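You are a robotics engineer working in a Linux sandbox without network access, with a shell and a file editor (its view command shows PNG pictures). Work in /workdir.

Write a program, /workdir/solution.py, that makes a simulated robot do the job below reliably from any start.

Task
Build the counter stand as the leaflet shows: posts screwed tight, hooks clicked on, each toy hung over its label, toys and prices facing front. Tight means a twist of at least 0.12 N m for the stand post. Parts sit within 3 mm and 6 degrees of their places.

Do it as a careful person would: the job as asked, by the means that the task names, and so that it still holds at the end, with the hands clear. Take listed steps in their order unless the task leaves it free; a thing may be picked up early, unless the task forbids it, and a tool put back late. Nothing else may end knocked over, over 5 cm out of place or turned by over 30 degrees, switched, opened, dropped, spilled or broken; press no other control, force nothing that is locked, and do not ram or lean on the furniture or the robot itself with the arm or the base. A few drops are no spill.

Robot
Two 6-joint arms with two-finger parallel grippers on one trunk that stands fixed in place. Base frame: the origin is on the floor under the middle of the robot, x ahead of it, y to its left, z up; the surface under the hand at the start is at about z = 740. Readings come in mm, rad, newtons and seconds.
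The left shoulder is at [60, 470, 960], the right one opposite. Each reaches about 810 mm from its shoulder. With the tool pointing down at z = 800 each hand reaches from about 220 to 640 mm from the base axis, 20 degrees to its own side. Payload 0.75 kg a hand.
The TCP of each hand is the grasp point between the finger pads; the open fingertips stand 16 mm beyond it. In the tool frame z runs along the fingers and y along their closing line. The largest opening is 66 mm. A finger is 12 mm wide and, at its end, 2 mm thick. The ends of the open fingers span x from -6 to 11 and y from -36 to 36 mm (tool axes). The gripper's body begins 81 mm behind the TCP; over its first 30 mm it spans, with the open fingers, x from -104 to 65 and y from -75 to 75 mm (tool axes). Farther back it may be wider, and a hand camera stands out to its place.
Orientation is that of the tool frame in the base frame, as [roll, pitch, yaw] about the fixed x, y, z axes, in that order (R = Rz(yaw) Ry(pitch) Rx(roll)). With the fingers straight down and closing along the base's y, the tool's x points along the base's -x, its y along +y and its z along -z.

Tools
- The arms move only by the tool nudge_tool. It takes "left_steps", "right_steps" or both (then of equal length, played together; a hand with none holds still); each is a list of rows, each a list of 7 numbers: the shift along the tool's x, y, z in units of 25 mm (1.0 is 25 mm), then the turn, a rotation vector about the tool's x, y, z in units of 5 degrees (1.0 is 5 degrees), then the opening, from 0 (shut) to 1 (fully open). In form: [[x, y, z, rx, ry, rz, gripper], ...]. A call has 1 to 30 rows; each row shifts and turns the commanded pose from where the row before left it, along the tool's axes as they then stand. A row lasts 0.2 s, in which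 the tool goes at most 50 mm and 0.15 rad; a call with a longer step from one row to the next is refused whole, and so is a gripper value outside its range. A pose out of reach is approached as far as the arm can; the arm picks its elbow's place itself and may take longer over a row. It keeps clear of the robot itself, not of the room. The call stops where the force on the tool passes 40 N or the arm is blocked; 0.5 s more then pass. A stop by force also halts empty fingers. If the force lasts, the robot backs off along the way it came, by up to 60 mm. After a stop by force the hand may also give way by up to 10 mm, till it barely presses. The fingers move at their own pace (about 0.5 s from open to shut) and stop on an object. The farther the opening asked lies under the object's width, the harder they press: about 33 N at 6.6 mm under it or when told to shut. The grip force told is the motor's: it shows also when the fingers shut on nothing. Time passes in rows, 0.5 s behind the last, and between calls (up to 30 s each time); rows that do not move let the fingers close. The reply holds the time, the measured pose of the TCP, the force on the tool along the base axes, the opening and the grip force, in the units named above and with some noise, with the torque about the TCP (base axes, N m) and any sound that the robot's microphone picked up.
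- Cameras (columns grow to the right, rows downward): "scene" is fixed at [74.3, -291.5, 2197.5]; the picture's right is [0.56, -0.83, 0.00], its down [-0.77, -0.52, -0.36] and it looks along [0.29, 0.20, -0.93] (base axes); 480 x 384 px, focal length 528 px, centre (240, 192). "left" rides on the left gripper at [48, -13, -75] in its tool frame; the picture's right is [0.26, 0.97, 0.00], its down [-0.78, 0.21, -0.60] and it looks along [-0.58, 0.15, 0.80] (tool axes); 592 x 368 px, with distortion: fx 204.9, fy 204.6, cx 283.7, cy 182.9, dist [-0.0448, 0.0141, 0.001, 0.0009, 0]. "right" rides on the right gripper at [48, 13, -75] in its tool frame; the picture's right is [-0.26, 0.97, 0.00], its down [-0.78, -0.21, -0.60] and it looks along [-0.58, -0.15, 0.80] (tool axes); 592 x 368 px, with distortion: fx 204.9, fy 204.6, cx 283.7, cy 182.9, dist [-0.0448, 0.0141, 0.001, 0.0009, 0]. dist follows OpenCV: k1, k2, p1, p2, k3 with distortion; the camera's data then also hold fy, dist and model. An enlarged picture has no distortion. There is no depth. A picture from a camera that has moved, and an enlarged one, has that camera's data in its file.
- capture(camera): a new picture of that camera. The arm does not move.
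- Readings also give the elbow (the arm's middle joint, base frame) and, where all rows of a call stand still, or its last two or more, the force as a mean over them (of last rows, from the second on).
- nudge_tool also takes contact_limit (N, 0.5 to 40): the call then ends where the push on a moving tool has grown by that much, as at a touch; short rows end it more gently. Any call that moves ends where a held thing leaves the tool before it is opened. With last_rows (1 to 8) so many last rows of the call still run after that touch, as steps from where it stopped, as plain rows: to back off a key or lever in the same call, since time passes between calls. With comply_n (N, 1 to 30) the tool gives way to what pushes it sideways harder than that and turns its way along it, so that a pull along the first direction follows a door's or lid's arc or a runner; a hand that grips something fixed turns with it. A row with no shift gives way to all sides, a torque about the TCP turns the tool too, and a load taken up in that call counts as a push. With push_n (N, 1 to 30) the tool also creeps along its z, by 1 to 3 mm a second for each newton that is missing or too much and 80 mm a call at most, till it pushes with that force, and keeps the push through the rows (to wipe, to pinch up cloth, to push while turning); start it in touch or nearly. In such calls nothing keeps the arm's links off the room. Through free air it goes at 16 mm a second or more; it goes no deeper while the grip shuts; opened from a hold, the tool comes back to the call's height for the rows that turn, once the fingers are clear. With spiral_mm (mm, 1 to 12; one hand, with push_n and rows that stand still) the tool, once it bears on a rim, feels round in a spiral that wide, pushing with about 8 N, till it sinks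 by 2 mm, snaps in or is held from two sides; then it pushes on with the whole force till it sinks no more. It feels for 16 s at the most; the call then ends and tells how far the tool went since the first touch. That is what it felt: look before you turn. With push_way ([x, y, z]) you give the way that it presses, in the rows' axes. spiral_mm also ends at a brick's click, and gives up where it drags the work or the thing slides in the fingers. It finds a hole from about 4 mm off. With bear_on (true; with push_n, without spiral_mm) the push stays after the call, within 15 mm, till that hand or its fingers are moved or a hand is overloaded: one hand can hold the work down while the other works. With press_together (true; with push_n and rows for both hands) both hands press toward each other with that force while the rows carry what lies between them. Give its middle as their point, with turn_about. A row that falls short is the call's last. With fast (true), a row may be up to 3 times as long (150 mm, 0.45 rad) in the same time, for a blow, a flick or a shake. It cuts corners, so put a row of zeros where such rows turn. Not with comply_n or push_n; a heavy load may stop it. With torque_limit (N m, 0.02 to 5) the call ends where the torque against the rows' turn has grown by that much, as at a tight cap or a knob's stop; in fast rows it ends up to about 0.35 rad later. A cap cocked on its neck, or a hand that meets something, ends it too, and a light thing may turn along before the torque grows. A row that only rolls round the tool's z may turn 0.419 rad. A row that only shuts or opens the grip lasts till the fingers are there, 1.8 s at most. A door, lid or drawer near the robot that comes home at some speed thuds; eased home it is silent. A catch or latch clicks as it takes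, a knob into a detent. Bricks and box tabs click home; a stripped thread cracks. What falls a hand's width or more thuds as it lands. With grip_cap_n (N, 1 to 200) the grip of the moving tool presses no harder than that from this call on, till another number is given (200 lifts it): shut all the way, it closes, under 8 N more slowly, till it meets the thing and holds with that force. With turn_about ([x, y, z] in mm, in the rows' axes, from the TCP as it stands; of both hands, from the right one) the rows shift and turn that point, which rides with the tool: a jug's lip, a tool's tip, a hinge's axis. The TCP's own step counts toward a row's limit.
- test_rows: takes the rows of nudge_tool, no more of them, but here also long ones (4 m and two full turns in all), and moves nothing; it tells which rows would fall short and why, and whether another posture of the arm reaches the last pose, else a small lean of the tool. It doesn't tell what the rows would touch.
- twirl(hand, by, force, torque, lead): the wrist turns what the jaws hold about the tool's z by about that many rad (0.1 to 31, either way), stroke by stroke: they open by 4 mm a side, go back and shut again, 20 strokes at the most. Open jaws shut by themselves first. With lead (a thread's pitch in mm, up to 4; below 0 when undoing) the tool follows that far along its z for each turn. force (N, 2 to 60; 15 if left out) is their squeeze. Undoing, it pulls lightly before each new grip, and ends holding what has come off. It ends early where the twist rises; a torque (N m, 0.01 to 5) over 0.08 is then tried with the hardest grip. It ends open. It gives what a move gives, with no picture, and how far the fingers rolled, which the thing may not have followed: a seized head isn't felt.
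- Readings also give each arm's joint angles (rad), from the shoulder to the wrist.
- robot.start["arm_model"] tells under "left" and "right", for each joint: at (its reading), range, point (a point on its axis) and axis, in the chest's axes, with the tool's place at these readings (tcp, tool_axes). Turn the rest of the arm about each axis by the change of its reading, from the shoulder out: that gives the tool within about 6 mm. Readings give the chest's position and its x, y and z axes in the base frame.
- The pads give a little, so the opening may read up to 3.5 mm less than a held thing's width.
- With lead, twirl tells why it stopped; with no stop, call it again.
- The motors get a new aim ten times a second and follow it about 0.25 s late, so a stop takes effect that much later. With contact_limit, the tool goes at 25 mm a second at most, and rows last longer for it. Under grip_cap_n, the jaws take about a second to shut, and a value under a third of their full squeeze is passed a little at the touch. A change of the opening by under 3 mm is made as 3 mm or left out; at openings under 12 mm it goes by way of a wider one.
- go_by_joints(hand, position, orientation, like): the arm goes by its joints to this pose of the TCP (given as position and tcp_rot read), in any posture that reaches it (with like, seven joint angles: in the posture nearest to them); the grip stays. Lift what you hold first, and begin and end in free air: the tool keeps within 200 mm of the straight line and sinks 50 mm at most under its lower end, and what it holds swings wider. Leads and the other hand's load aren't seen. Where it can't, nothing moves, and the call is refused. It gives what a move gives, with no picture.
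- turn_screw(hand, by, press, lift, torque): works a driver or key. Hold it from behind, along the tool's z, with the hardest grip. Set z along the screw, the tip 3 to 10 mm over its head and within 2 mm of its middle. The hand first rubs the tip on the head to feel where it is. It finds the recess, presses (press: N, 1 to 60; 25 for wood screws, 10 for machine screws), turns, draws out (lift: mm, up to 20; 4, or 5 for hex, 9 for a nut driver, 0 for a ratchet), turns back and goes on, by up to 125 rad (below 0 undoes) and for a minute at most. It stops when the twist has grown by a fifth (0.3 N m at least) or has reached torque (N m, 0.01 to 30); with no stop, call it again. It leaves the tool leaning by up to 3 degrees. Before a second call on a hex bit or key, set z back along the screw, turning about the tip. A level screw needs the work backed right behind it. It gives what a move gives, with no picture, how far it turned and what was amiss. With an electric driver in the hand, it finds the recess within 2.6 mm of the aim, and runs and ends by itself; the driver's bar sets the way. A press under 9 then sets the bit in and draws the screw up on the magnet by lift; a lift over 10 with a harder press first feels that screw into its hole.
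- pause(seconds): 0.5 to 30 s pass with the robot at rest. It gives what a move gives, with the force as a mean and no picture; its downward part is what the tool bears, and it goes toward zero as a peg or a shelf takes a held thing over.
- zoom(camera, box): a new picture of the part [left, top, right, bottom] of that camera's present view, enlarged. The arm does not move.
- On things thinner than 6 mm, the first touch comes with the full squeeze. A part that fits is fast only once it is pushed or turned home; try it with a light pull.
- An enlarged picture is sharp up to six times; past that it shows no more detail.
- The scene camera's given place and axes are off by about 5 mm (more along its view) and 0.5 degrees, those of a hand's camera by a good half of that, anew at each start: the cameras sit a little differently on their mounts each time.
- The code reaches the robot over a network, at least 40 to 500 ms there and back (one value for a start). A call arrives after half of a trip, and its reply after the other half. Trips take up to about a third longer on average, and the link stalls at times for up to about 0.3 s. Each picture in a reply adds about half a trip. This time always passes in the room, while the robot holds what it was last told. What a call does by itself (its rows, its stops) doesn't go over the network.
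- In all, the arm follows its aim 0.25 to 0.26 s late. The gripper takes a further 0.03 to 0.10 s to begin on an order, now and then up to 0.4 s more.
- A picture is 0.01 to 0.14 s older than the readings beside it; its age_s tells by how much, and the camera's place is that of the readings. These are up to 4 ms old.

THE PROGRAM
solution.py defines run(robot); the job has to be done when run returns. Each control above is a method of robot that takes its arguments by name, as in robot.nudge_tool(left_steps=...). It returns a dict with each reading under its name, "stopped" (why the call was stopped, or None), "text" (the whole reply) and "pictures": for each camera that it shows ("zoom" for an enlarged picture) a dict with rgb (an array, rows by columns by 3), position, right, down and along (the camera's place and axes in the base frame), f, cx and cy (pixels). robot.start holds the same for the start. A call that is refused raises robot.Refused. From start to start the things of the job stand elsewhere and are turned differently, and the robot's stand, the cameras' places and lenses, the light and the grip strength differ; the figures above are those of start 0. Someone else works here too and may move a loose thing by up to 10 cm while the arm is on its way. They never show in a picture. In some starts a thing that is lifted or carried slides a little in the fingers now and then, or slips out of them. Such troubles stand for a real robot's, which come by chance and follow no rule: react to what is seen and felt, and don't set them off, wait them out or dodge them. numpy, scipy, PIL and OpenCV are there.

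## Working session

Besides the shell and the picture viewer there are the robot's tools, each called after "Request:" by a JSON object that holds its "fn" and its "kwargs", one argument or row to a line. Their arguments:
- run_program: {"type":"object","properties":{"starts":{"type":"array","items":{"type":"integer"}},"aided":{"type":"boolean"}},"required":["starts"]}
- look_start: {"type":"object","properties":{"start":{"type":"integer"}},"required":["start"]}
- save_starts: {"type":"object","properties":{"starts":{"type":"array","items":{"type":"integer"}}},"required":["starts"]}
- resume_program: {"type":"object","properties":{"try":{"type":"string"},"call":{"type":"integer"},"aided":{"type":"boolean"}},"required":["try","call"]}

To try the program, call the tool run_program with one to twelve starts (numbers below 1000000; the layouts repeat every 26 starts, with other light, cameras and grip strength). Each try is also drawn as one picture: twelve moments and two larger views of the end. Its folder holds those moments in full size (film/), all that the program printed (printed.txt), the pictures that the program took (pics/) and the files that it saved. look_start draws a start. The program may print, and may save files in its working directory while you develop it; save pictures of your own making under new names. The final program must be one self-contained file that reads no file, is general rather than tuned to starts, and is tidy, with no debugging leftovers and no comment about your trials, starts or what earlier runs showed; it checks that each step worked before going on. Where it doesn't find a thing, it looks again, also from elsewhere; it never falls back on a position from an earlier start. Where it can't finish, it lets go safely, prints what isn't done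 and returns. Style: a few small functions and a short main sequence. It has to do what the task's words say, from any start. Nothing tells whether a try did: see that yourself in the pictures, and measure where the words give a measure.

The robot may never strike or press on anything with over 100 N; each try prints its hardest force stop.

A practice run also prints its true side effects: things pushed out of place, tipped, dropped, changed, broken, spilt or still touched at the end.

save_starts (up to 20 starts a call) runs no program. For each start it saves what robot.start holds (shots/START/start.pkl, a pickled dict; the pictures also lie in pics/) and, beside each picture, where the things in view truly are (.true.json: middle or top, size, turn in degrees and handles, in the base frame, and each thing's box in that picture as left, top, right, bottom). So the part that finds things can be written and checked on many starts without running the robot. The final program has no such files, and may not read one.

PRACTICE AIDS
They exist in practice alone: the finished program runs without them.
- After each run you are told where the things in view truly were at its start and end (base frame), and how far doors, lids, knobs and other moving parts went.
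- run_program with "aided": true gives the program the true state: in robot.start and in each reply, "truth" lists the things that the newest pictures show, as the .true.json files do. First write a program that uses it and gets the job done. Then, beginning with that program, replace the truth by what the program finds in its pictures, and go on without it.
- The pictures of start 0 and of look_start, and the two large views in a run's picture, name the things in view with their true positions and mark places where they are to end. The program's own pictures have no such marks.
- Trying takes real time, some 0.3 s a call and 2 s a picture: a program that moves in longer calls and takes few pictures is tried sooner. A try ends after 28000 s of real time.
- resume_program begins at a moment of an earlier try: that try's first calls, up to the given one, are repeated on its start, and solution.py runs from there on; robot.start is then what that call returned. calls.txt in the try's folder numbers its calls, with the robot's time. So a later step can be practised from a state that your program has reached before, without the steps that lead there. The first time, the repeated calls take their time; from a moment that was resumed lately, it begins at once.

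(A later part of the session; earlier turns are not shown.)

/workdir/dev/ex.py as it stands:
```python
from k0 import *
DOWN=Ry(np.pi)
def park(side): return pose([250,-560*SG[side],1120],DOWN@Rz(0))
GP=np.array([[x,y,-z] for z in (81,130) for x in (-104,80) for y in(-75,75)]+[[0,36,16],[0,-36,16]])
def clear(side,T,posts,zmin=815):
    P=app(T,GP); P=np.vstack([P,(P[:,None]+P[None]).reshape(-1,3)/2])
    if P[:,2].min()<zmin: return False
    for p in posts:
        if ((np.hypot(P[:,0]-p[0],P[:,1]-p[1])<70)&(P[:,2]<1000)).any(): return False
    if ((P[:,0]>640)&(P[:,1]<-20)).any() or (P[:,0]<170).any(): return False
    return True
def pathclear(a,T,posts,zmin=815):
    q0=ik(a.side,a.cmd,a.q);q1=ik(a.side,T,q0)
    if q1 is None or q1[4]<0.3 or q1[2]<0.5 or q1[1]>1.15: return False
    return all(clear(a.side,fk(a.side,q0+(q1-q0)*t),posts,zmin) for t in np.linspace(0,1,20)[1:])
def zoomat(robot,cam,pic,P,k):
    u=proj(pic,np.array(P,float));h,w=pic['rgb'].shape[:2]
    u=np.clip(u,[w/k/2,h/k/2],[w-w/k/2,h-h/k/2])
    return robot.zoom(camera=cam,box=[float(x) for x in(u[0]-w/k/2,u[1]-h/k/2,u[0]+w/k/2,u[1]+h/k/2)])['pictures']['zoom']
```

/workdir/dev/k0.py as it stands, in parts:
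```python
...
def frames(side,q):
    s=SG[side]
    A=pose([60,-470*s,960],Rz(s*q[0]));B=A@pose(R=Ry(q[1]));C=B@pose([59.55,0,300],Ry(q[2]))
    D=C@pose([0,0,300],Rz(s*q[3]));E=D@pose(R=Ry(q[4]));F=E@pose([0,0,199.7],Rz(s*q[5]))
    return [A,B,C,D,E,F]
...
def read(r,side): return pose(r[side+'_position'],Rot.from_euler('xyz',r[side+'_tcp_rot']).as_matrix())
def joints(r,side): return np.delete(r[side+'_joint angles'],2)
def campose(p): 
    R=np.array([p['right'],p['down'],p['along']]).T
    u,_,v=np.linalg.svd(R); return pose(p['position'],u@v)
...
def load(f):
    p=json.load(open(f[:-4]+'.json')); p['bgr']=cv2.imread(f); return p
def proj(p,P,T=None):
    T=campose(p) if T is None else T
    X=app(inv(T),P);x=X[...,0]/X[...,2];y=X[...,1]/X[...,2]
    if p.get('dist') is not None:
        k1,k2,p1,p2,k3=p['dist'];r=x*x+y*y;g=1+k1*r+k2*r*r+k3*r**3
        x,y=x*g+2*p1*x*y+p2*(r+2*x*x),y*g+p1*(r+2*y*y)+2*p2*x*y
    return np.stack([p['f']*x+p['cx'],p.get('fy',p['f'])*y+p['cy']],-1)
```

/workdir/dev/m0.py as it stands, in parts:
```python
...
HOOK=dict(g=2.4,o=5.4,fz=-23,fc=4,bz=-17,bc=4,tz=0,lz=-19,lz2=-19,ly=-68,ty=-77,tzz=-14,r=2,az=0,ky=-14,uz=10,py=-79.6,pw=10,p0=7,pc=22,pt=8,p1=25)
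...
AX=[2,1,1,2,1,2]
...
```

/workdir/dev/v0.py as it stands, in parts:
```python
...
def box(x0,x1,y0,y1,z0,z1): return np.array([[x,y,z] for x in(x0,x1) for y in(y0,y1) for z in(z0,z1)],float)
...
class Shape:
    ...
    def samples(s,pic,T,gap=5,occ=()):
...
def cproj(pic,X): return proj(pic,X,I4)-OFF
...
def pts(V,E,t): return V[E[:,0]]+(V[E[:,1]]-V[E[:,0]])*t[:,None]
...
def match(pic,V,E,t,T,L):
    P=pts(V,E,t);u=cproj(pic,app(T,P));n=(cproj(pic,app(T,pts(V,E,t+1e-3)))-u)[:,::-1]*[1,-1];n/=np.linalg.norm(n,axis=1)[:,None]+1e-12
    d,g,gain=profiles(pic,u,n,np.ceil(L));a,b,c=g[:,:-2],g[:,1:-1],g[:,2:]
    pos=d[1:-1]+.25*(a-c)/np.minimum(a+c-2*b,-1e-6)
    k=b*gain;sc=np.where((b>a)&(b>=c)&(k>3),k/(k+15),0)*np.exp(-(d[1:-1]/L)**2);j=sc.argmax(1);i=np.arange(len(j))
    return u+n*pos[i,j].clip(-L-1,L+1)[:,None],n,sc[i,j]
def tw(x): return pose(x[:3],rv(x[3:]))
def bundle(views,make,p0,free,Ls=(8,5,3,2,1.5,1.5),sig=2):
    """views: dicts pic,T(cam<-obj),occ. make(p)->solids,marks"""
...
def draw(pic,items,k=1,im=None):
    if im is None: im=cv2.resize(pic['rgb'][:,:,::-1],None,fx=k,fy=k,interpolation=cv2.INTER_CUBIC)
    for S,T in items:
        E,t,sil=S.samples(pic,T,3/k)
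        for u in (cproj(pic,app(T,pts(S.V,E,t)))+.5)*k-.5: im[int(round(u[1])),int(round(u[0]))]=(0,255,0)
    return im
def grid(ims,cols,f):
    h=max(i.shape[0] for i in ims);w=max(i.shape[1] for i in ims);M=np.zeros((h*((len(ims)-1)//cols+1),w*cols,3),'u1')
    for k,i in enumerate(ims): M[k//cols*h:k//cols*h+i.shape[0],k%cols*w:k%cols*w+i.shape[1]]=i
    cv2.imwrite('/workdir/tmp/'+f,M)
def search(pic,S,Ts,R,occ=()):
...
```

View /workdir/tmp/a.png

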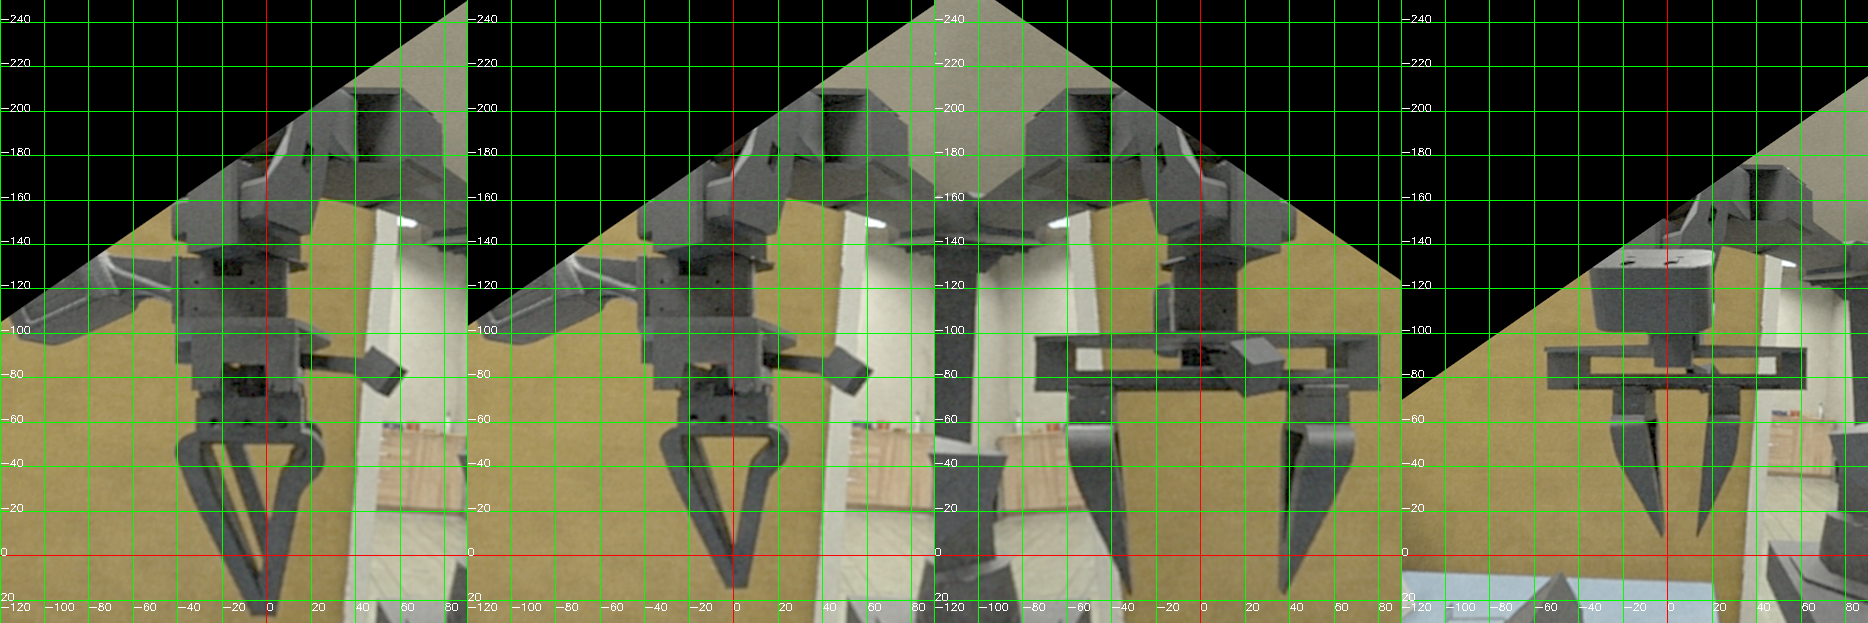

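View /workdir/tmp/b.png

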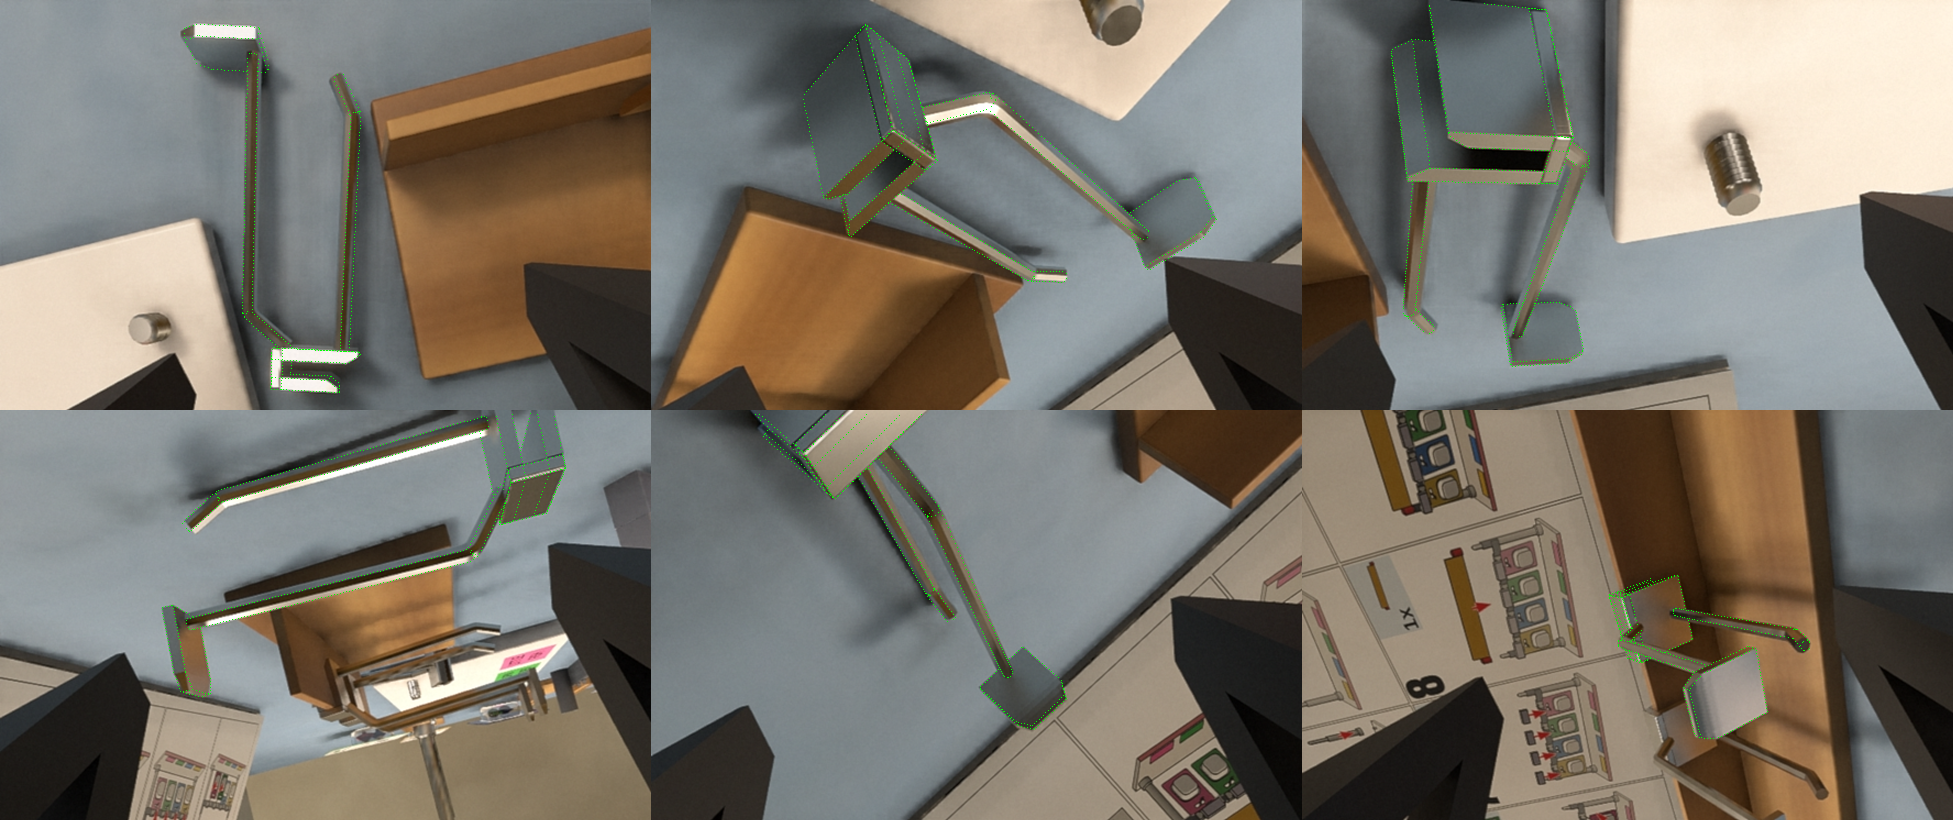

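```bash
cd /workdir
cat > tmp/e5.py <<'E'
import sys;sys.path.insert(0,'/workdir/dev')
from m0 import *
np.set_printoptions(precision=2,suppress=True,linewidth=220)
def finger(p):
    p=NS(**p);return [np.array([[x,s*(33+y),z] for z,xs,ys in[(p.zt,(p.x0,p.x1),(p.a0,p.a1)),(-28,(p.X0,p.X1),(p.A0,p.A1))] for x in xs for y in ys]) for s in(1,-1)],[]
P=dict(zt=15.5,x0=-1,x1=6.5,a0=0,a1=1.5,X0=-25,X1=13,A0=2.4,A1=18)
rear=Shape([box(-33,24,s*36,s*56,-80,-38) for s in(1,-1)]+[box(-25,13,s*35.5,s*51,-40,-27) for s in(1,-1)])
vs=[]
for s in range(40):
    d=pickle.load(open(f'shots/{s}/start.pkl','rb'))
    for side in SG:
        pic=d['pictures'][side];T=inv(campose(pic))@read(d,side);T1=search(pic,Shape(*finger(P)),[T],12,[(rear,T,1.5)])[1];vs.append(dict(pic=pic,T=T1,T0=T,occ=[(rear,T1,1.5)]))
DD=pickle.load(open('runs/007_start5/data.pkl','rb'))
for d in DD['data'][:21]:
    pic=d['zoom'][0];T=inv(campose(pic))@read(d['r'],d['side']);T1=search(pic,Shape(*finger(P)),[T],25,[(rear,T,1.5)])[1];vs.append(dict(pic=pic,T=T1,T0=T,occ=[(rear,T1,1.5)]))
bundle(vs,finger,P,[],(8,6,4))
P=bundle(vs,finger,P,[k for k in P if k not in('a0',)],(8,6,5,4,3,2,2,1.5,1.5),3)
e=np.array([np.r_[(inv(v['T0'])@v['T'])[:3,3],np.degrees(lg((inv(v['T0'])@v['T'])[:3,:3]))] for v in vs])
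for k in (0,1): print(e[k:80:2].mean(0),e[k:80:2].std(0))
print(e[10:12],e[80::4])
e=np.array([np.r_[inv(v['T'])[:3,3],np.degrees(lg(inv(v['T'])[:3,:3]))] for v in vs])
for k in (0,1): print('mount',e[k:80:2].mean(0),e[k:80:2].std(0))
e=np.array([np.r_[inv(v['T0'])[:3,3],np.degrees(lg(inv(v['T0'])[:3,:3]))] for v in vs])
for k in (0,1): print('told',e[k:80:2].mean(0),e[k:80:2].std(0))
grid([draw(v['pic'],[(Shape(*finger(P)),v['T'])],1.1) for v in (vs[0],vs[84],vs[94])],3,'a.png')
def grav(side,q):
    F=frames(side,q);cm=[(1,.8,[20,0,200]),(2,.5,[0,0,100]),(3,.4,[0,0,-50]),(4,.1,[0,0,40]),(5,.6,[-10,0,-100])]
    return np.array([sum(np.cross(app(F[k],c)-F[j][:3,3],[0,0,-9.81e-3*m]) for k,m,c in cm if k>=j)@F[j][:3,AX[j]] for j in range(6)])
for s in (5,21):
  D=pickle.load(open(f'runs/006_start{s}/data.pkl','rb'))['data']
  for side in SG:
    d=[x for x in D if x['side']==side];qc=np.array([ik(side,x['cmd'],joints(x['r'],side)) for x in d]);q=np.array([ik(side,read(x['r'],side),joints(x['r'],side)) for x in d]);g=np.array([grav(side,x) for x in q])
    for j in range(6):
        A=np.c_[g[1:,j],-np.sign(np.diff(qc[:,j])),np.ones(len(q)-1)];y=(q-qc)[1:,j]*1e3;x=np.linalg.lstsq(A,y)[0];print(x,'%.1f'%np.std(y-A@x),end=' | ')
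    print()
E
python3 tmp/e5.py
```

```text
zt=16.55(0.39) x0=-4.71(0.84) x1=5.39(0.84) a1=1.63(0.06) X0=-17.91(0.93) X1=13.73(0.86) A0=2.21(0.25) A1=17.79(0.37)
[ 2.53 -1.24  0.23 -1.33 -1.41 -0.91] [2.85 2.81 3.95 1.63 1.53 2.99]
[ 3.07 -0.07  0.51  0.3  -1.83  0.07] [2.16 2.04 3.57 3.06 0.58 1.65]
[[ 3.15 -2.33  3.48 -0.66 -2.02 -0.18]
 [ 3.21  1.    1.55  0.92 -1.91  0.23]] [[ 2.11  1.8   1.21  0.97 -2.    0.29]
 [ 3.36  2.    1.44  0.79 -2.12  0.21]
 [ 2.98  1.5   1.06  0.9  -1.89  0.28]
 [ 3.07  1.19  1.12  0.97 -1.88  0.31]
 [ 2.56 -1.89  3.16 -0.96 -1.92 -0.27]
 [ 1.8  -1.51  3.36 -0.82 -2.1  -0.36]]
mount [ 43.68  -9.32 -76.19 -28.95 -23.92  73.26] [3.64 6.84 4.99 1.23 3.01 2.23]
mount [ 42.42  12.01 -77.24 -24.25 -31.78 101.05] [1.94 5.4  4.65 2.09 3.45 0.51]
told [ 48.19 -13.02 -74.8  -31.15 -23.99  72.45] [0.5  0.45 0.17 0.07 0.07 0.06]
told [ 48.02  12.56 -75.41 -25.69 -33.36 100.81] [0.58 0.51 0.19 0.08 0.06 0.07]
[0.   5.54 3.55] 4.2 | [ 3.56  9.22 -3.18] 4.5 | [0.44 4.69 3.49] 6.3 | [-18.72   2.16  -0.19] 8.2 | [9.62 0.88 2.6 ] 5.1 | [52.19  6.16  4.71] 8.2 | 
[0.   5.06 0.81] 1.8 | [ 2.94 11.91 -1.87] 3.0 | [0.92 5.59 5.08] 4.3 | [14.35  3.22  0.14] 4.0 | [6.7  1.74 0.18] 3.8 | [59.38  5.53 -1.59] 3.6 | 
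[0.   5.13 0.46] 2.3 | [ 3.42 11.01  0.56] 4.2 | [ 0.77  4.51 -2.39] 7.8 | [-15.92   2.14  -1.59] 4.8 | [15.42  1.71  1.97] 4.5 | [-57.77   4.66   2.3 ] 5.6 | 
[ 0.    4.02 -1.07] 1.9 | [ 1.55 10.65  4.29] 5.6 | [  7.62   8.26 -13.32] 7.6 | [17.14  2.97 -0.02] 4.5 | [5.8  2.89 1.02] 4.9 | [96.97  3.27 -2.96] 5.8 | 
```

View /workdir/tmp/a.png

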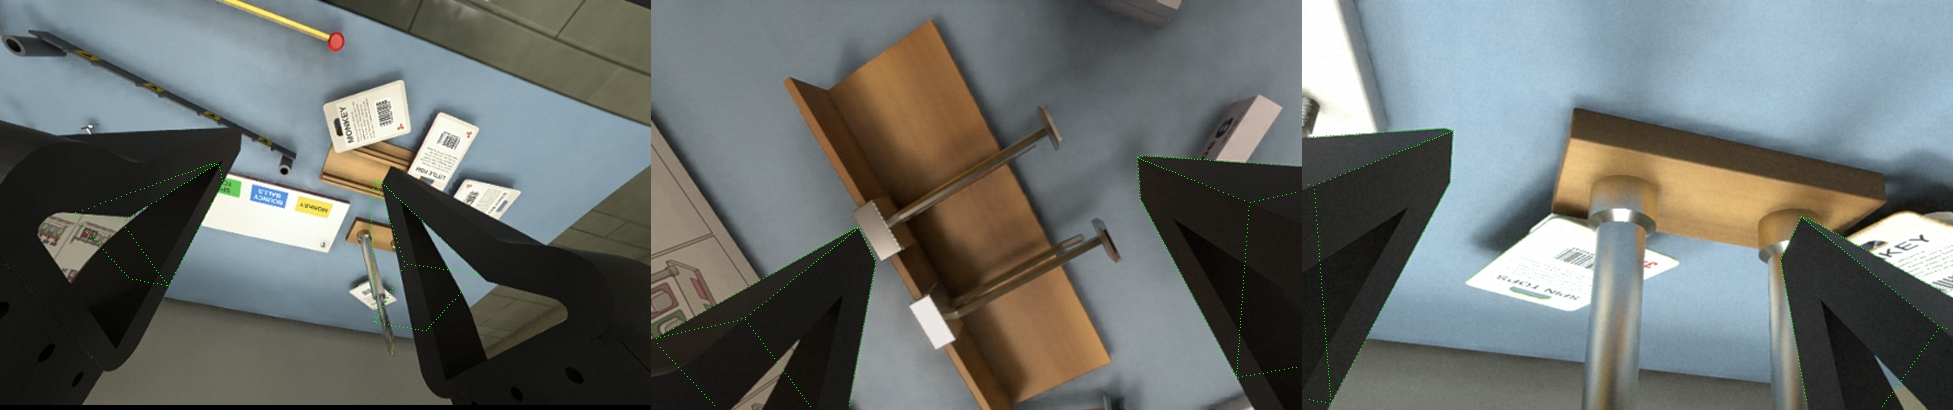

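```bash
cd /workdir; cat > tmp/e6.py <<'E'
import sys;sys.path.insert(0,'/workdir/dev')
from m0 import *
np.set_printoptions(precision=2,suppress=True,linewidth=220)
def finger(p,w):
    p=NS(**p);return [np.array([[x,s*(w/2+y),z] for z,xs,ys in[(p.zt,(p.x0,p.x1),(p.a0,p.a1)),(-28,(p.X0,p.X1),(p.A0,p.A1))] for x in xs for y in ys]) for s in(1,-1)]
P=dict(zt=16,x0=-2.2,x1=7.8,a0=0,a1=1.6,X0=-16,X1=16,A0=2.4,A1=18)
rear=lambda w:Shape([box(-33,24,s*(w/2+3),s*(w/2+23),-80,-38) for s in(1,-1)]+[box(-25,16,s*(w/2+2.5),s*(w/2+18),-40,-27) for s in(1,-1)])
vs=[]
for s in range(40):
    d=pickle.load(open(f'shots/{s}/start.pkl','rb'))
    for side in SG:
        pic=d['pictures'][side];vs.append(dict(pic=pic,T0=inv(campose(pic))@read(d,side),w=66,k=(s,side)))
DD=pickle.load(open('runs/007_start5/data.pkl','rb'))
for d in DD['data']:
    if 'own' in d:
        for pic in d['own']: vs.append(dict(pic=pic,T0=inv(campose(pic))@read(d['r'],'right'),w=d['r']['right_width'],k=(5,'right')))
    else: pic=d['zoom'][0];vs.append(dict(pic=pic,T0=inv(campose(pic))@read(d['r'],d['side']),w=66,k=(5,d['side'])))
m=np.array([inv(v['T0'])[:3,3] for v in vs if v['k']==(5,'right')]);print(m[0],m.mean(0),m.std(0),[v['w'] for v in vs[-10:]])
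K=list({v['k']:0 for v in vs});X=np.zeros((len(K),6));free=list(P);nf=len(free);W0=np.r_[[1/4]*3,[1/.004**2]*3]
for L in (8,8,6,6,5,4,3,2,1.5,1,1,1):
    H=np.diag(np.r_[[.1]*nf,np.tile(W0,len(K))]);g=np.r_[np.zeros(nf),-(X*W0).ravel()];qs=[]
    for v in vs:
        i=K.index(v['k']);pic=v['pic'];T=tw(X[i])@v['T0'];S=Shape(finger(P,v['w']));E,t,sil=S.samples(pic,T,5,[(rear(v['w']),T,2)]);E,t=E[sil],t[sil];v['T']=T;v['S']=S
        LL=L*pic['f']/205;z,n,w=match(pic,S.V,E,t,T,LL);f=lambda V,T:((cproj(pic,app(T,pts(V,E,t)))-z)*n).sum(1);r=f(S.V,T)
        J=np.array([(f(np.vstack(finger({**P,k:P[k]+.01},v['w'])),T)-r)/.01 for k in free]+[(f(S.V,tw(e*1e-4)@T)-r)/1e-4 for e in np.eye(6)]).T
        W=w/(1+(r/(LL/3))**2);ix=np.r_[:nf,nf+6*i:nf+6*i+6];H[np.ix_(ix,ix)]+=J.T*W@J;g[ix]-=J.T@(W*r);qs.append(np.median(abs(r)))
    x=np.linalg.solve(H,g);X+=x[nf:].reshape(-1,6)
    for k,d in zip(free,x): P[k]+=d
print({k:round(float(v),2) for k,v in P.items()},np.percentile(qs,[10,50,90]),np.array(qs[-10:]));print(X[::2].mean(0),X[1::2].mean(0),X.std(0),X[10:12])
ims=[draw(v['pic'],[(v['S'],v['T'])],1.1) for v in (vs[0],vs[-1],vs[-5])]
grid(ims,3,'a.png')
p=pickle.load(open('runs/006_start5/data.pkl','rb'))['scene'][0];ims=[]
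for z in (833,740):
    Y,Xx=np.meshgrid(np.arange(900,-900,-2.),np.arange(1100,-100,-2.));u=(proj(p,np.stack([Xx,Y,0*Y+z],-1))-.5).astype('f4');im=cv2.remap(p['rgb'][...,::-1],u[...,0],u[...,1],cv2.INTER_CUBIC)
    for x in range(0,1100,100): im[(1100-x)//2,::4]=(0,255,0);cv2.putText(im,str(x),(0,(1100-x)//2),0,.4,(255,255,255))
    for y in range(-800,900,200): im[::4,(900-y)//2]=(0,255,0);cv2.putText(im,str(y),((900-y)//2,12),0,.4,(255,255,255))
    ims.append(im)
grid([cv2.imread('tmp/a.png'),np.hstack(ims)],1,'a.png')
E
python3 tmp/e6.py; python3 tmp/e2.py "off mount tool base full" "off tool"| head -7
```

```text
[ 48.67  12.34 -75.33] [ 48.34  12.53 -75.47] [0.47 0.46 0.2 ] [66.0, 66.0, 66.0, 66.0, 0.0, 0.0, 0.0, 0.0, 20.1, 20.1]
{'zt': 14.22, 'x0': -0.44, 'x1': 9.26, 'a0': -0.91, 'a1': 1.13, 'X0': -15.31, 'X1': 17.8, 'A0': 3.16, 'A1': 19.54} [0.07 0.13 1.98] [0.7  1.99 2.   3.04 2.   3.25 0.3  0.84 0.32 1.03]
[-0.39 -0.29 -0.04  0.   -0.   -0.  ] [ 0.31  0.12 -0.07 -0.    0.   -0.  ] [1.68 1.54 2.69 0.   0.   0.  ] [[-2.49 -1.39  2.05  0.    0.    0.  ]
 [ 0.   -1.19  0.44 -0.01  0.01  0.  ]]
['off', 'mount', 'tool', 'base', 'full']
5 l chi 1.1 med [0.85 0.89 1.01 0.18 0.17 0.08] 
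5 r chi 0.8 med [0.54 0.85 0.72 0.09 0.09 0.12] 
21 l chi 0.8 med [0.82 0.91 0.88 0.2  0.15 0.08] 
21 r chi 1.0 med [1.01 0.95 0.74 0.14 0.13 0.16] 
31 l chi 1.8 med [0.92 1.66 1.36 0.36 0.29 0.16] 
31 r chi 1.1 med [0.9  1.01 0.96 0.13 0.16 0.12] 
```

View /workdir/tmp/a.png

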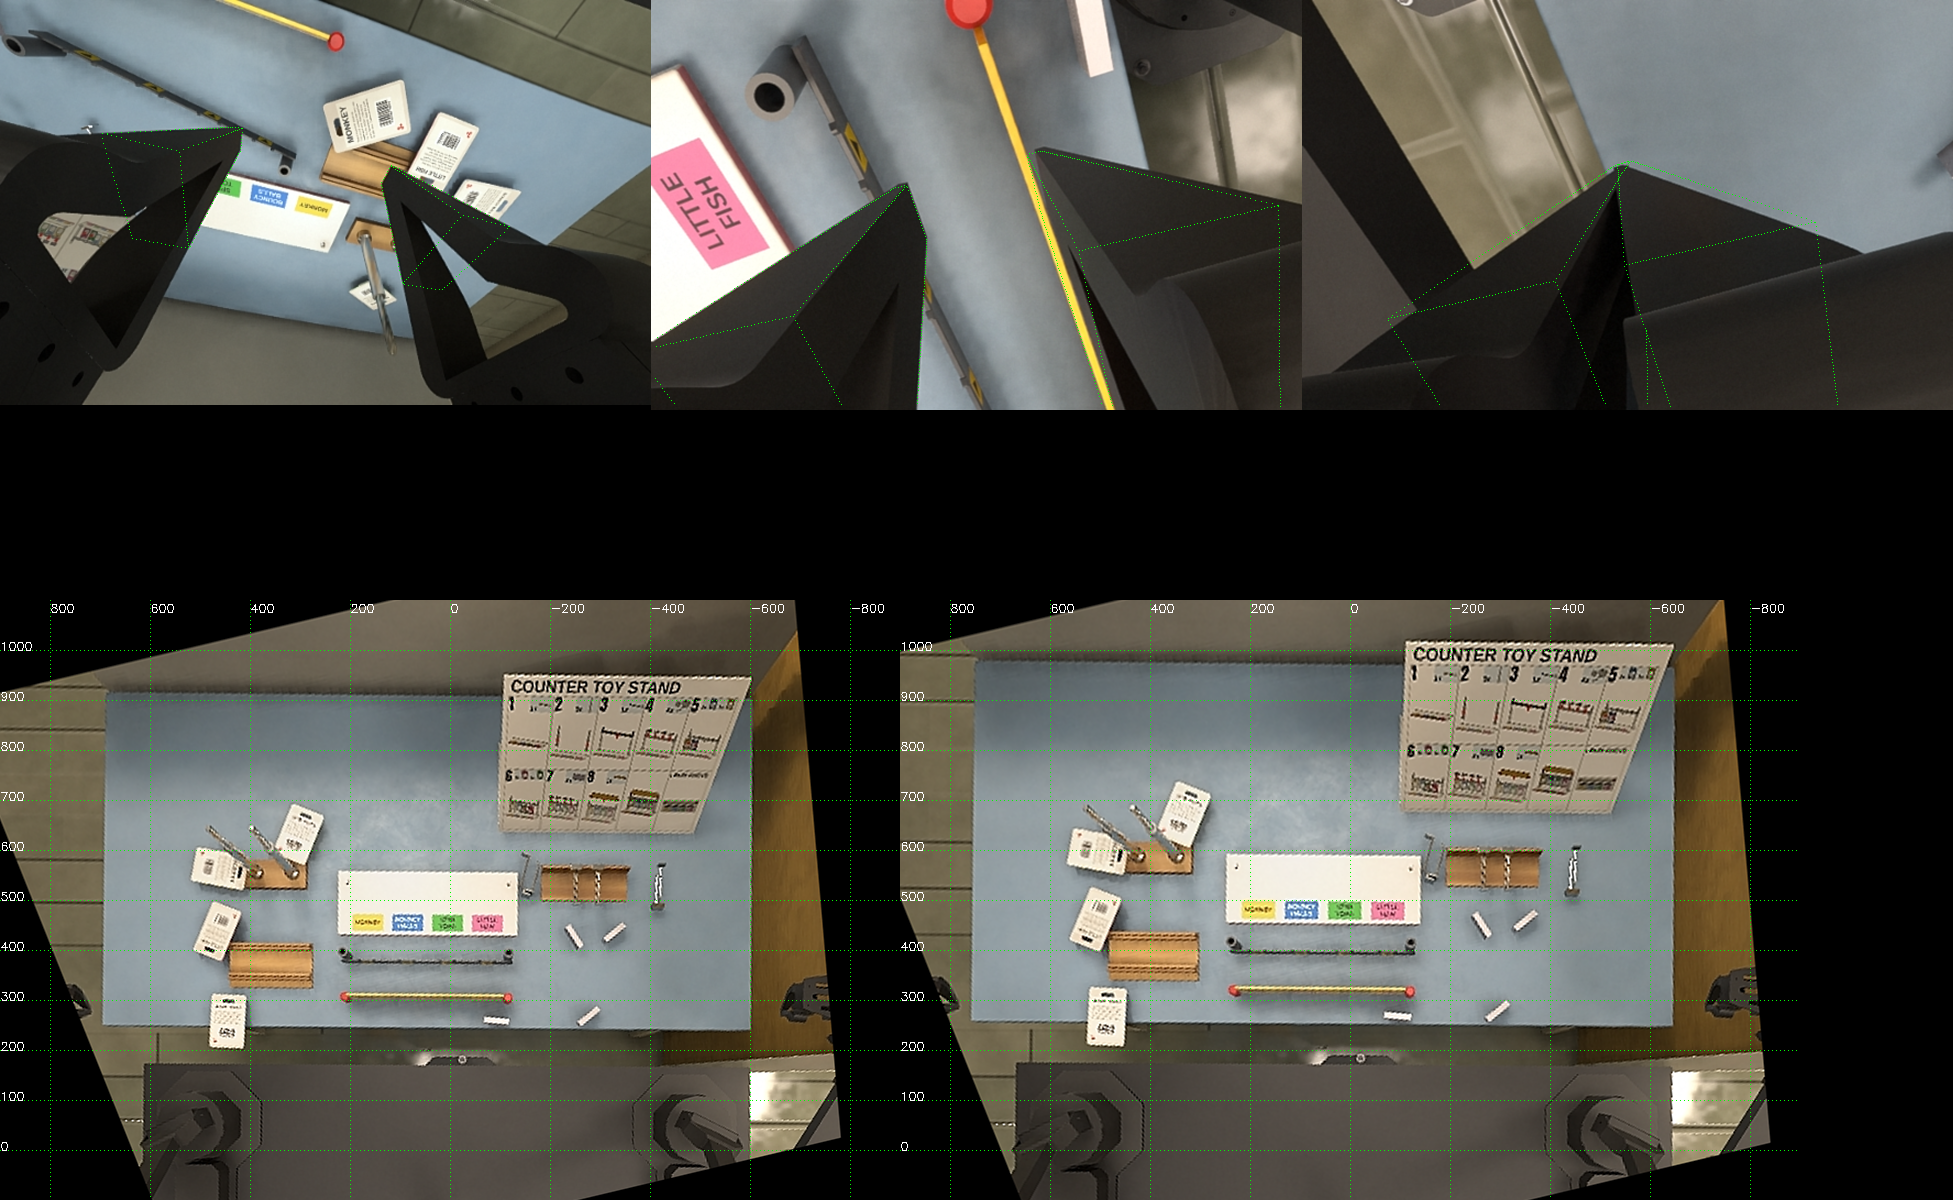

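```bash
cd /workdir; ls; wc -l dev/*.py; cat solution.py | head -50
```

```text
dev
mont.py
pics
runs
shots
solution.py
start0
tmp
truthlib.py
   19 dev/ex.py
   80 dev/k0.py
   39 dev/m0.py
  113 dev/v0.py
  251 total
import sys;sys.path.insert(0,'/workdir/dev')
from ex import *
np.set_printoptions(precision=1,suppress=True,linewidth=220)
def run(robot):
    A={s:Arm(robot,s) for s in SG}
    for s,a in A.items(): a.line(pose(a.T[:3,3]+[0,0,60],DOWN));a.jump(park(s))
    a=A['right'];s='right'
    def show(n,ref=None):
        ref=a.cmd if ref is None else ref
        print(n,a.r['t'],'dq',(ik(s,a.T,a.q)-ik(s,ref,a.q))*1e3,'dp',a.T[:3,3]-ref[:3,3],'F',a.r[s+'_wrist_force'],a.r[s+'_moment'])
    for q in ([.5,.3,1.6,0,1.2,0],[.8,.9,.8,.8,.9,1.5],[.2,-.1,2.1,-.5,1.0,-1],[.5,.3,1.6,0,1.2,0]):
        a.jline(fk(s,q));show('arr')
        for t in (.5,1,3,10,30): a.r=robot.pause(seconds=t);show('   ')
    T=a.cmd.copy()
    for d in (1,2,4,8,8,4,0):
        a.rows([pose([d,0,0])@T]);show('x%d'%d,T)
    for d in (2,4,8,8,0):
        a.rows([pose([0,0,d])@T]);show('z%d'%d,T)
    for k in range(4):
        a.line(pose([0,0,-8])@a.cmd,step=2);show('down')
    a.grip(0);show('shut')
    a.line(pose([300,-430,775],DOWN));show('over')
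    a.line(pose([300,-430,740],DOWN),step=2,contact_limit=3);show('touch');print(a.r['stopped'],a.T[:3,3])
    a.rows([a.cmd]*3);show('still');a.r=robot.pause(seconds=3);show('p')
    a.line(pose([0,0,20])@a.cmd);show('up');print(a.T[:3,3])
    a.rows([a.cmd]*15,push_n=10);show('push');print(a.r['text'])
    a.rows([a.cmd]*3);show('still');a.r=robot.pause(seconds=3);show('p')
    a.line(pose([0,0,20])@a.cmd);show('up');print(a.T[:3,3])
    a.line(pose([0,0,-12])@a.cmd)
    for k in range(10):
        a.line(pose([0,0,-3])@a.cmd);show('press');print(a.T[:3,3])
    a.line(pose([0,0,50])@a.cmd)
```

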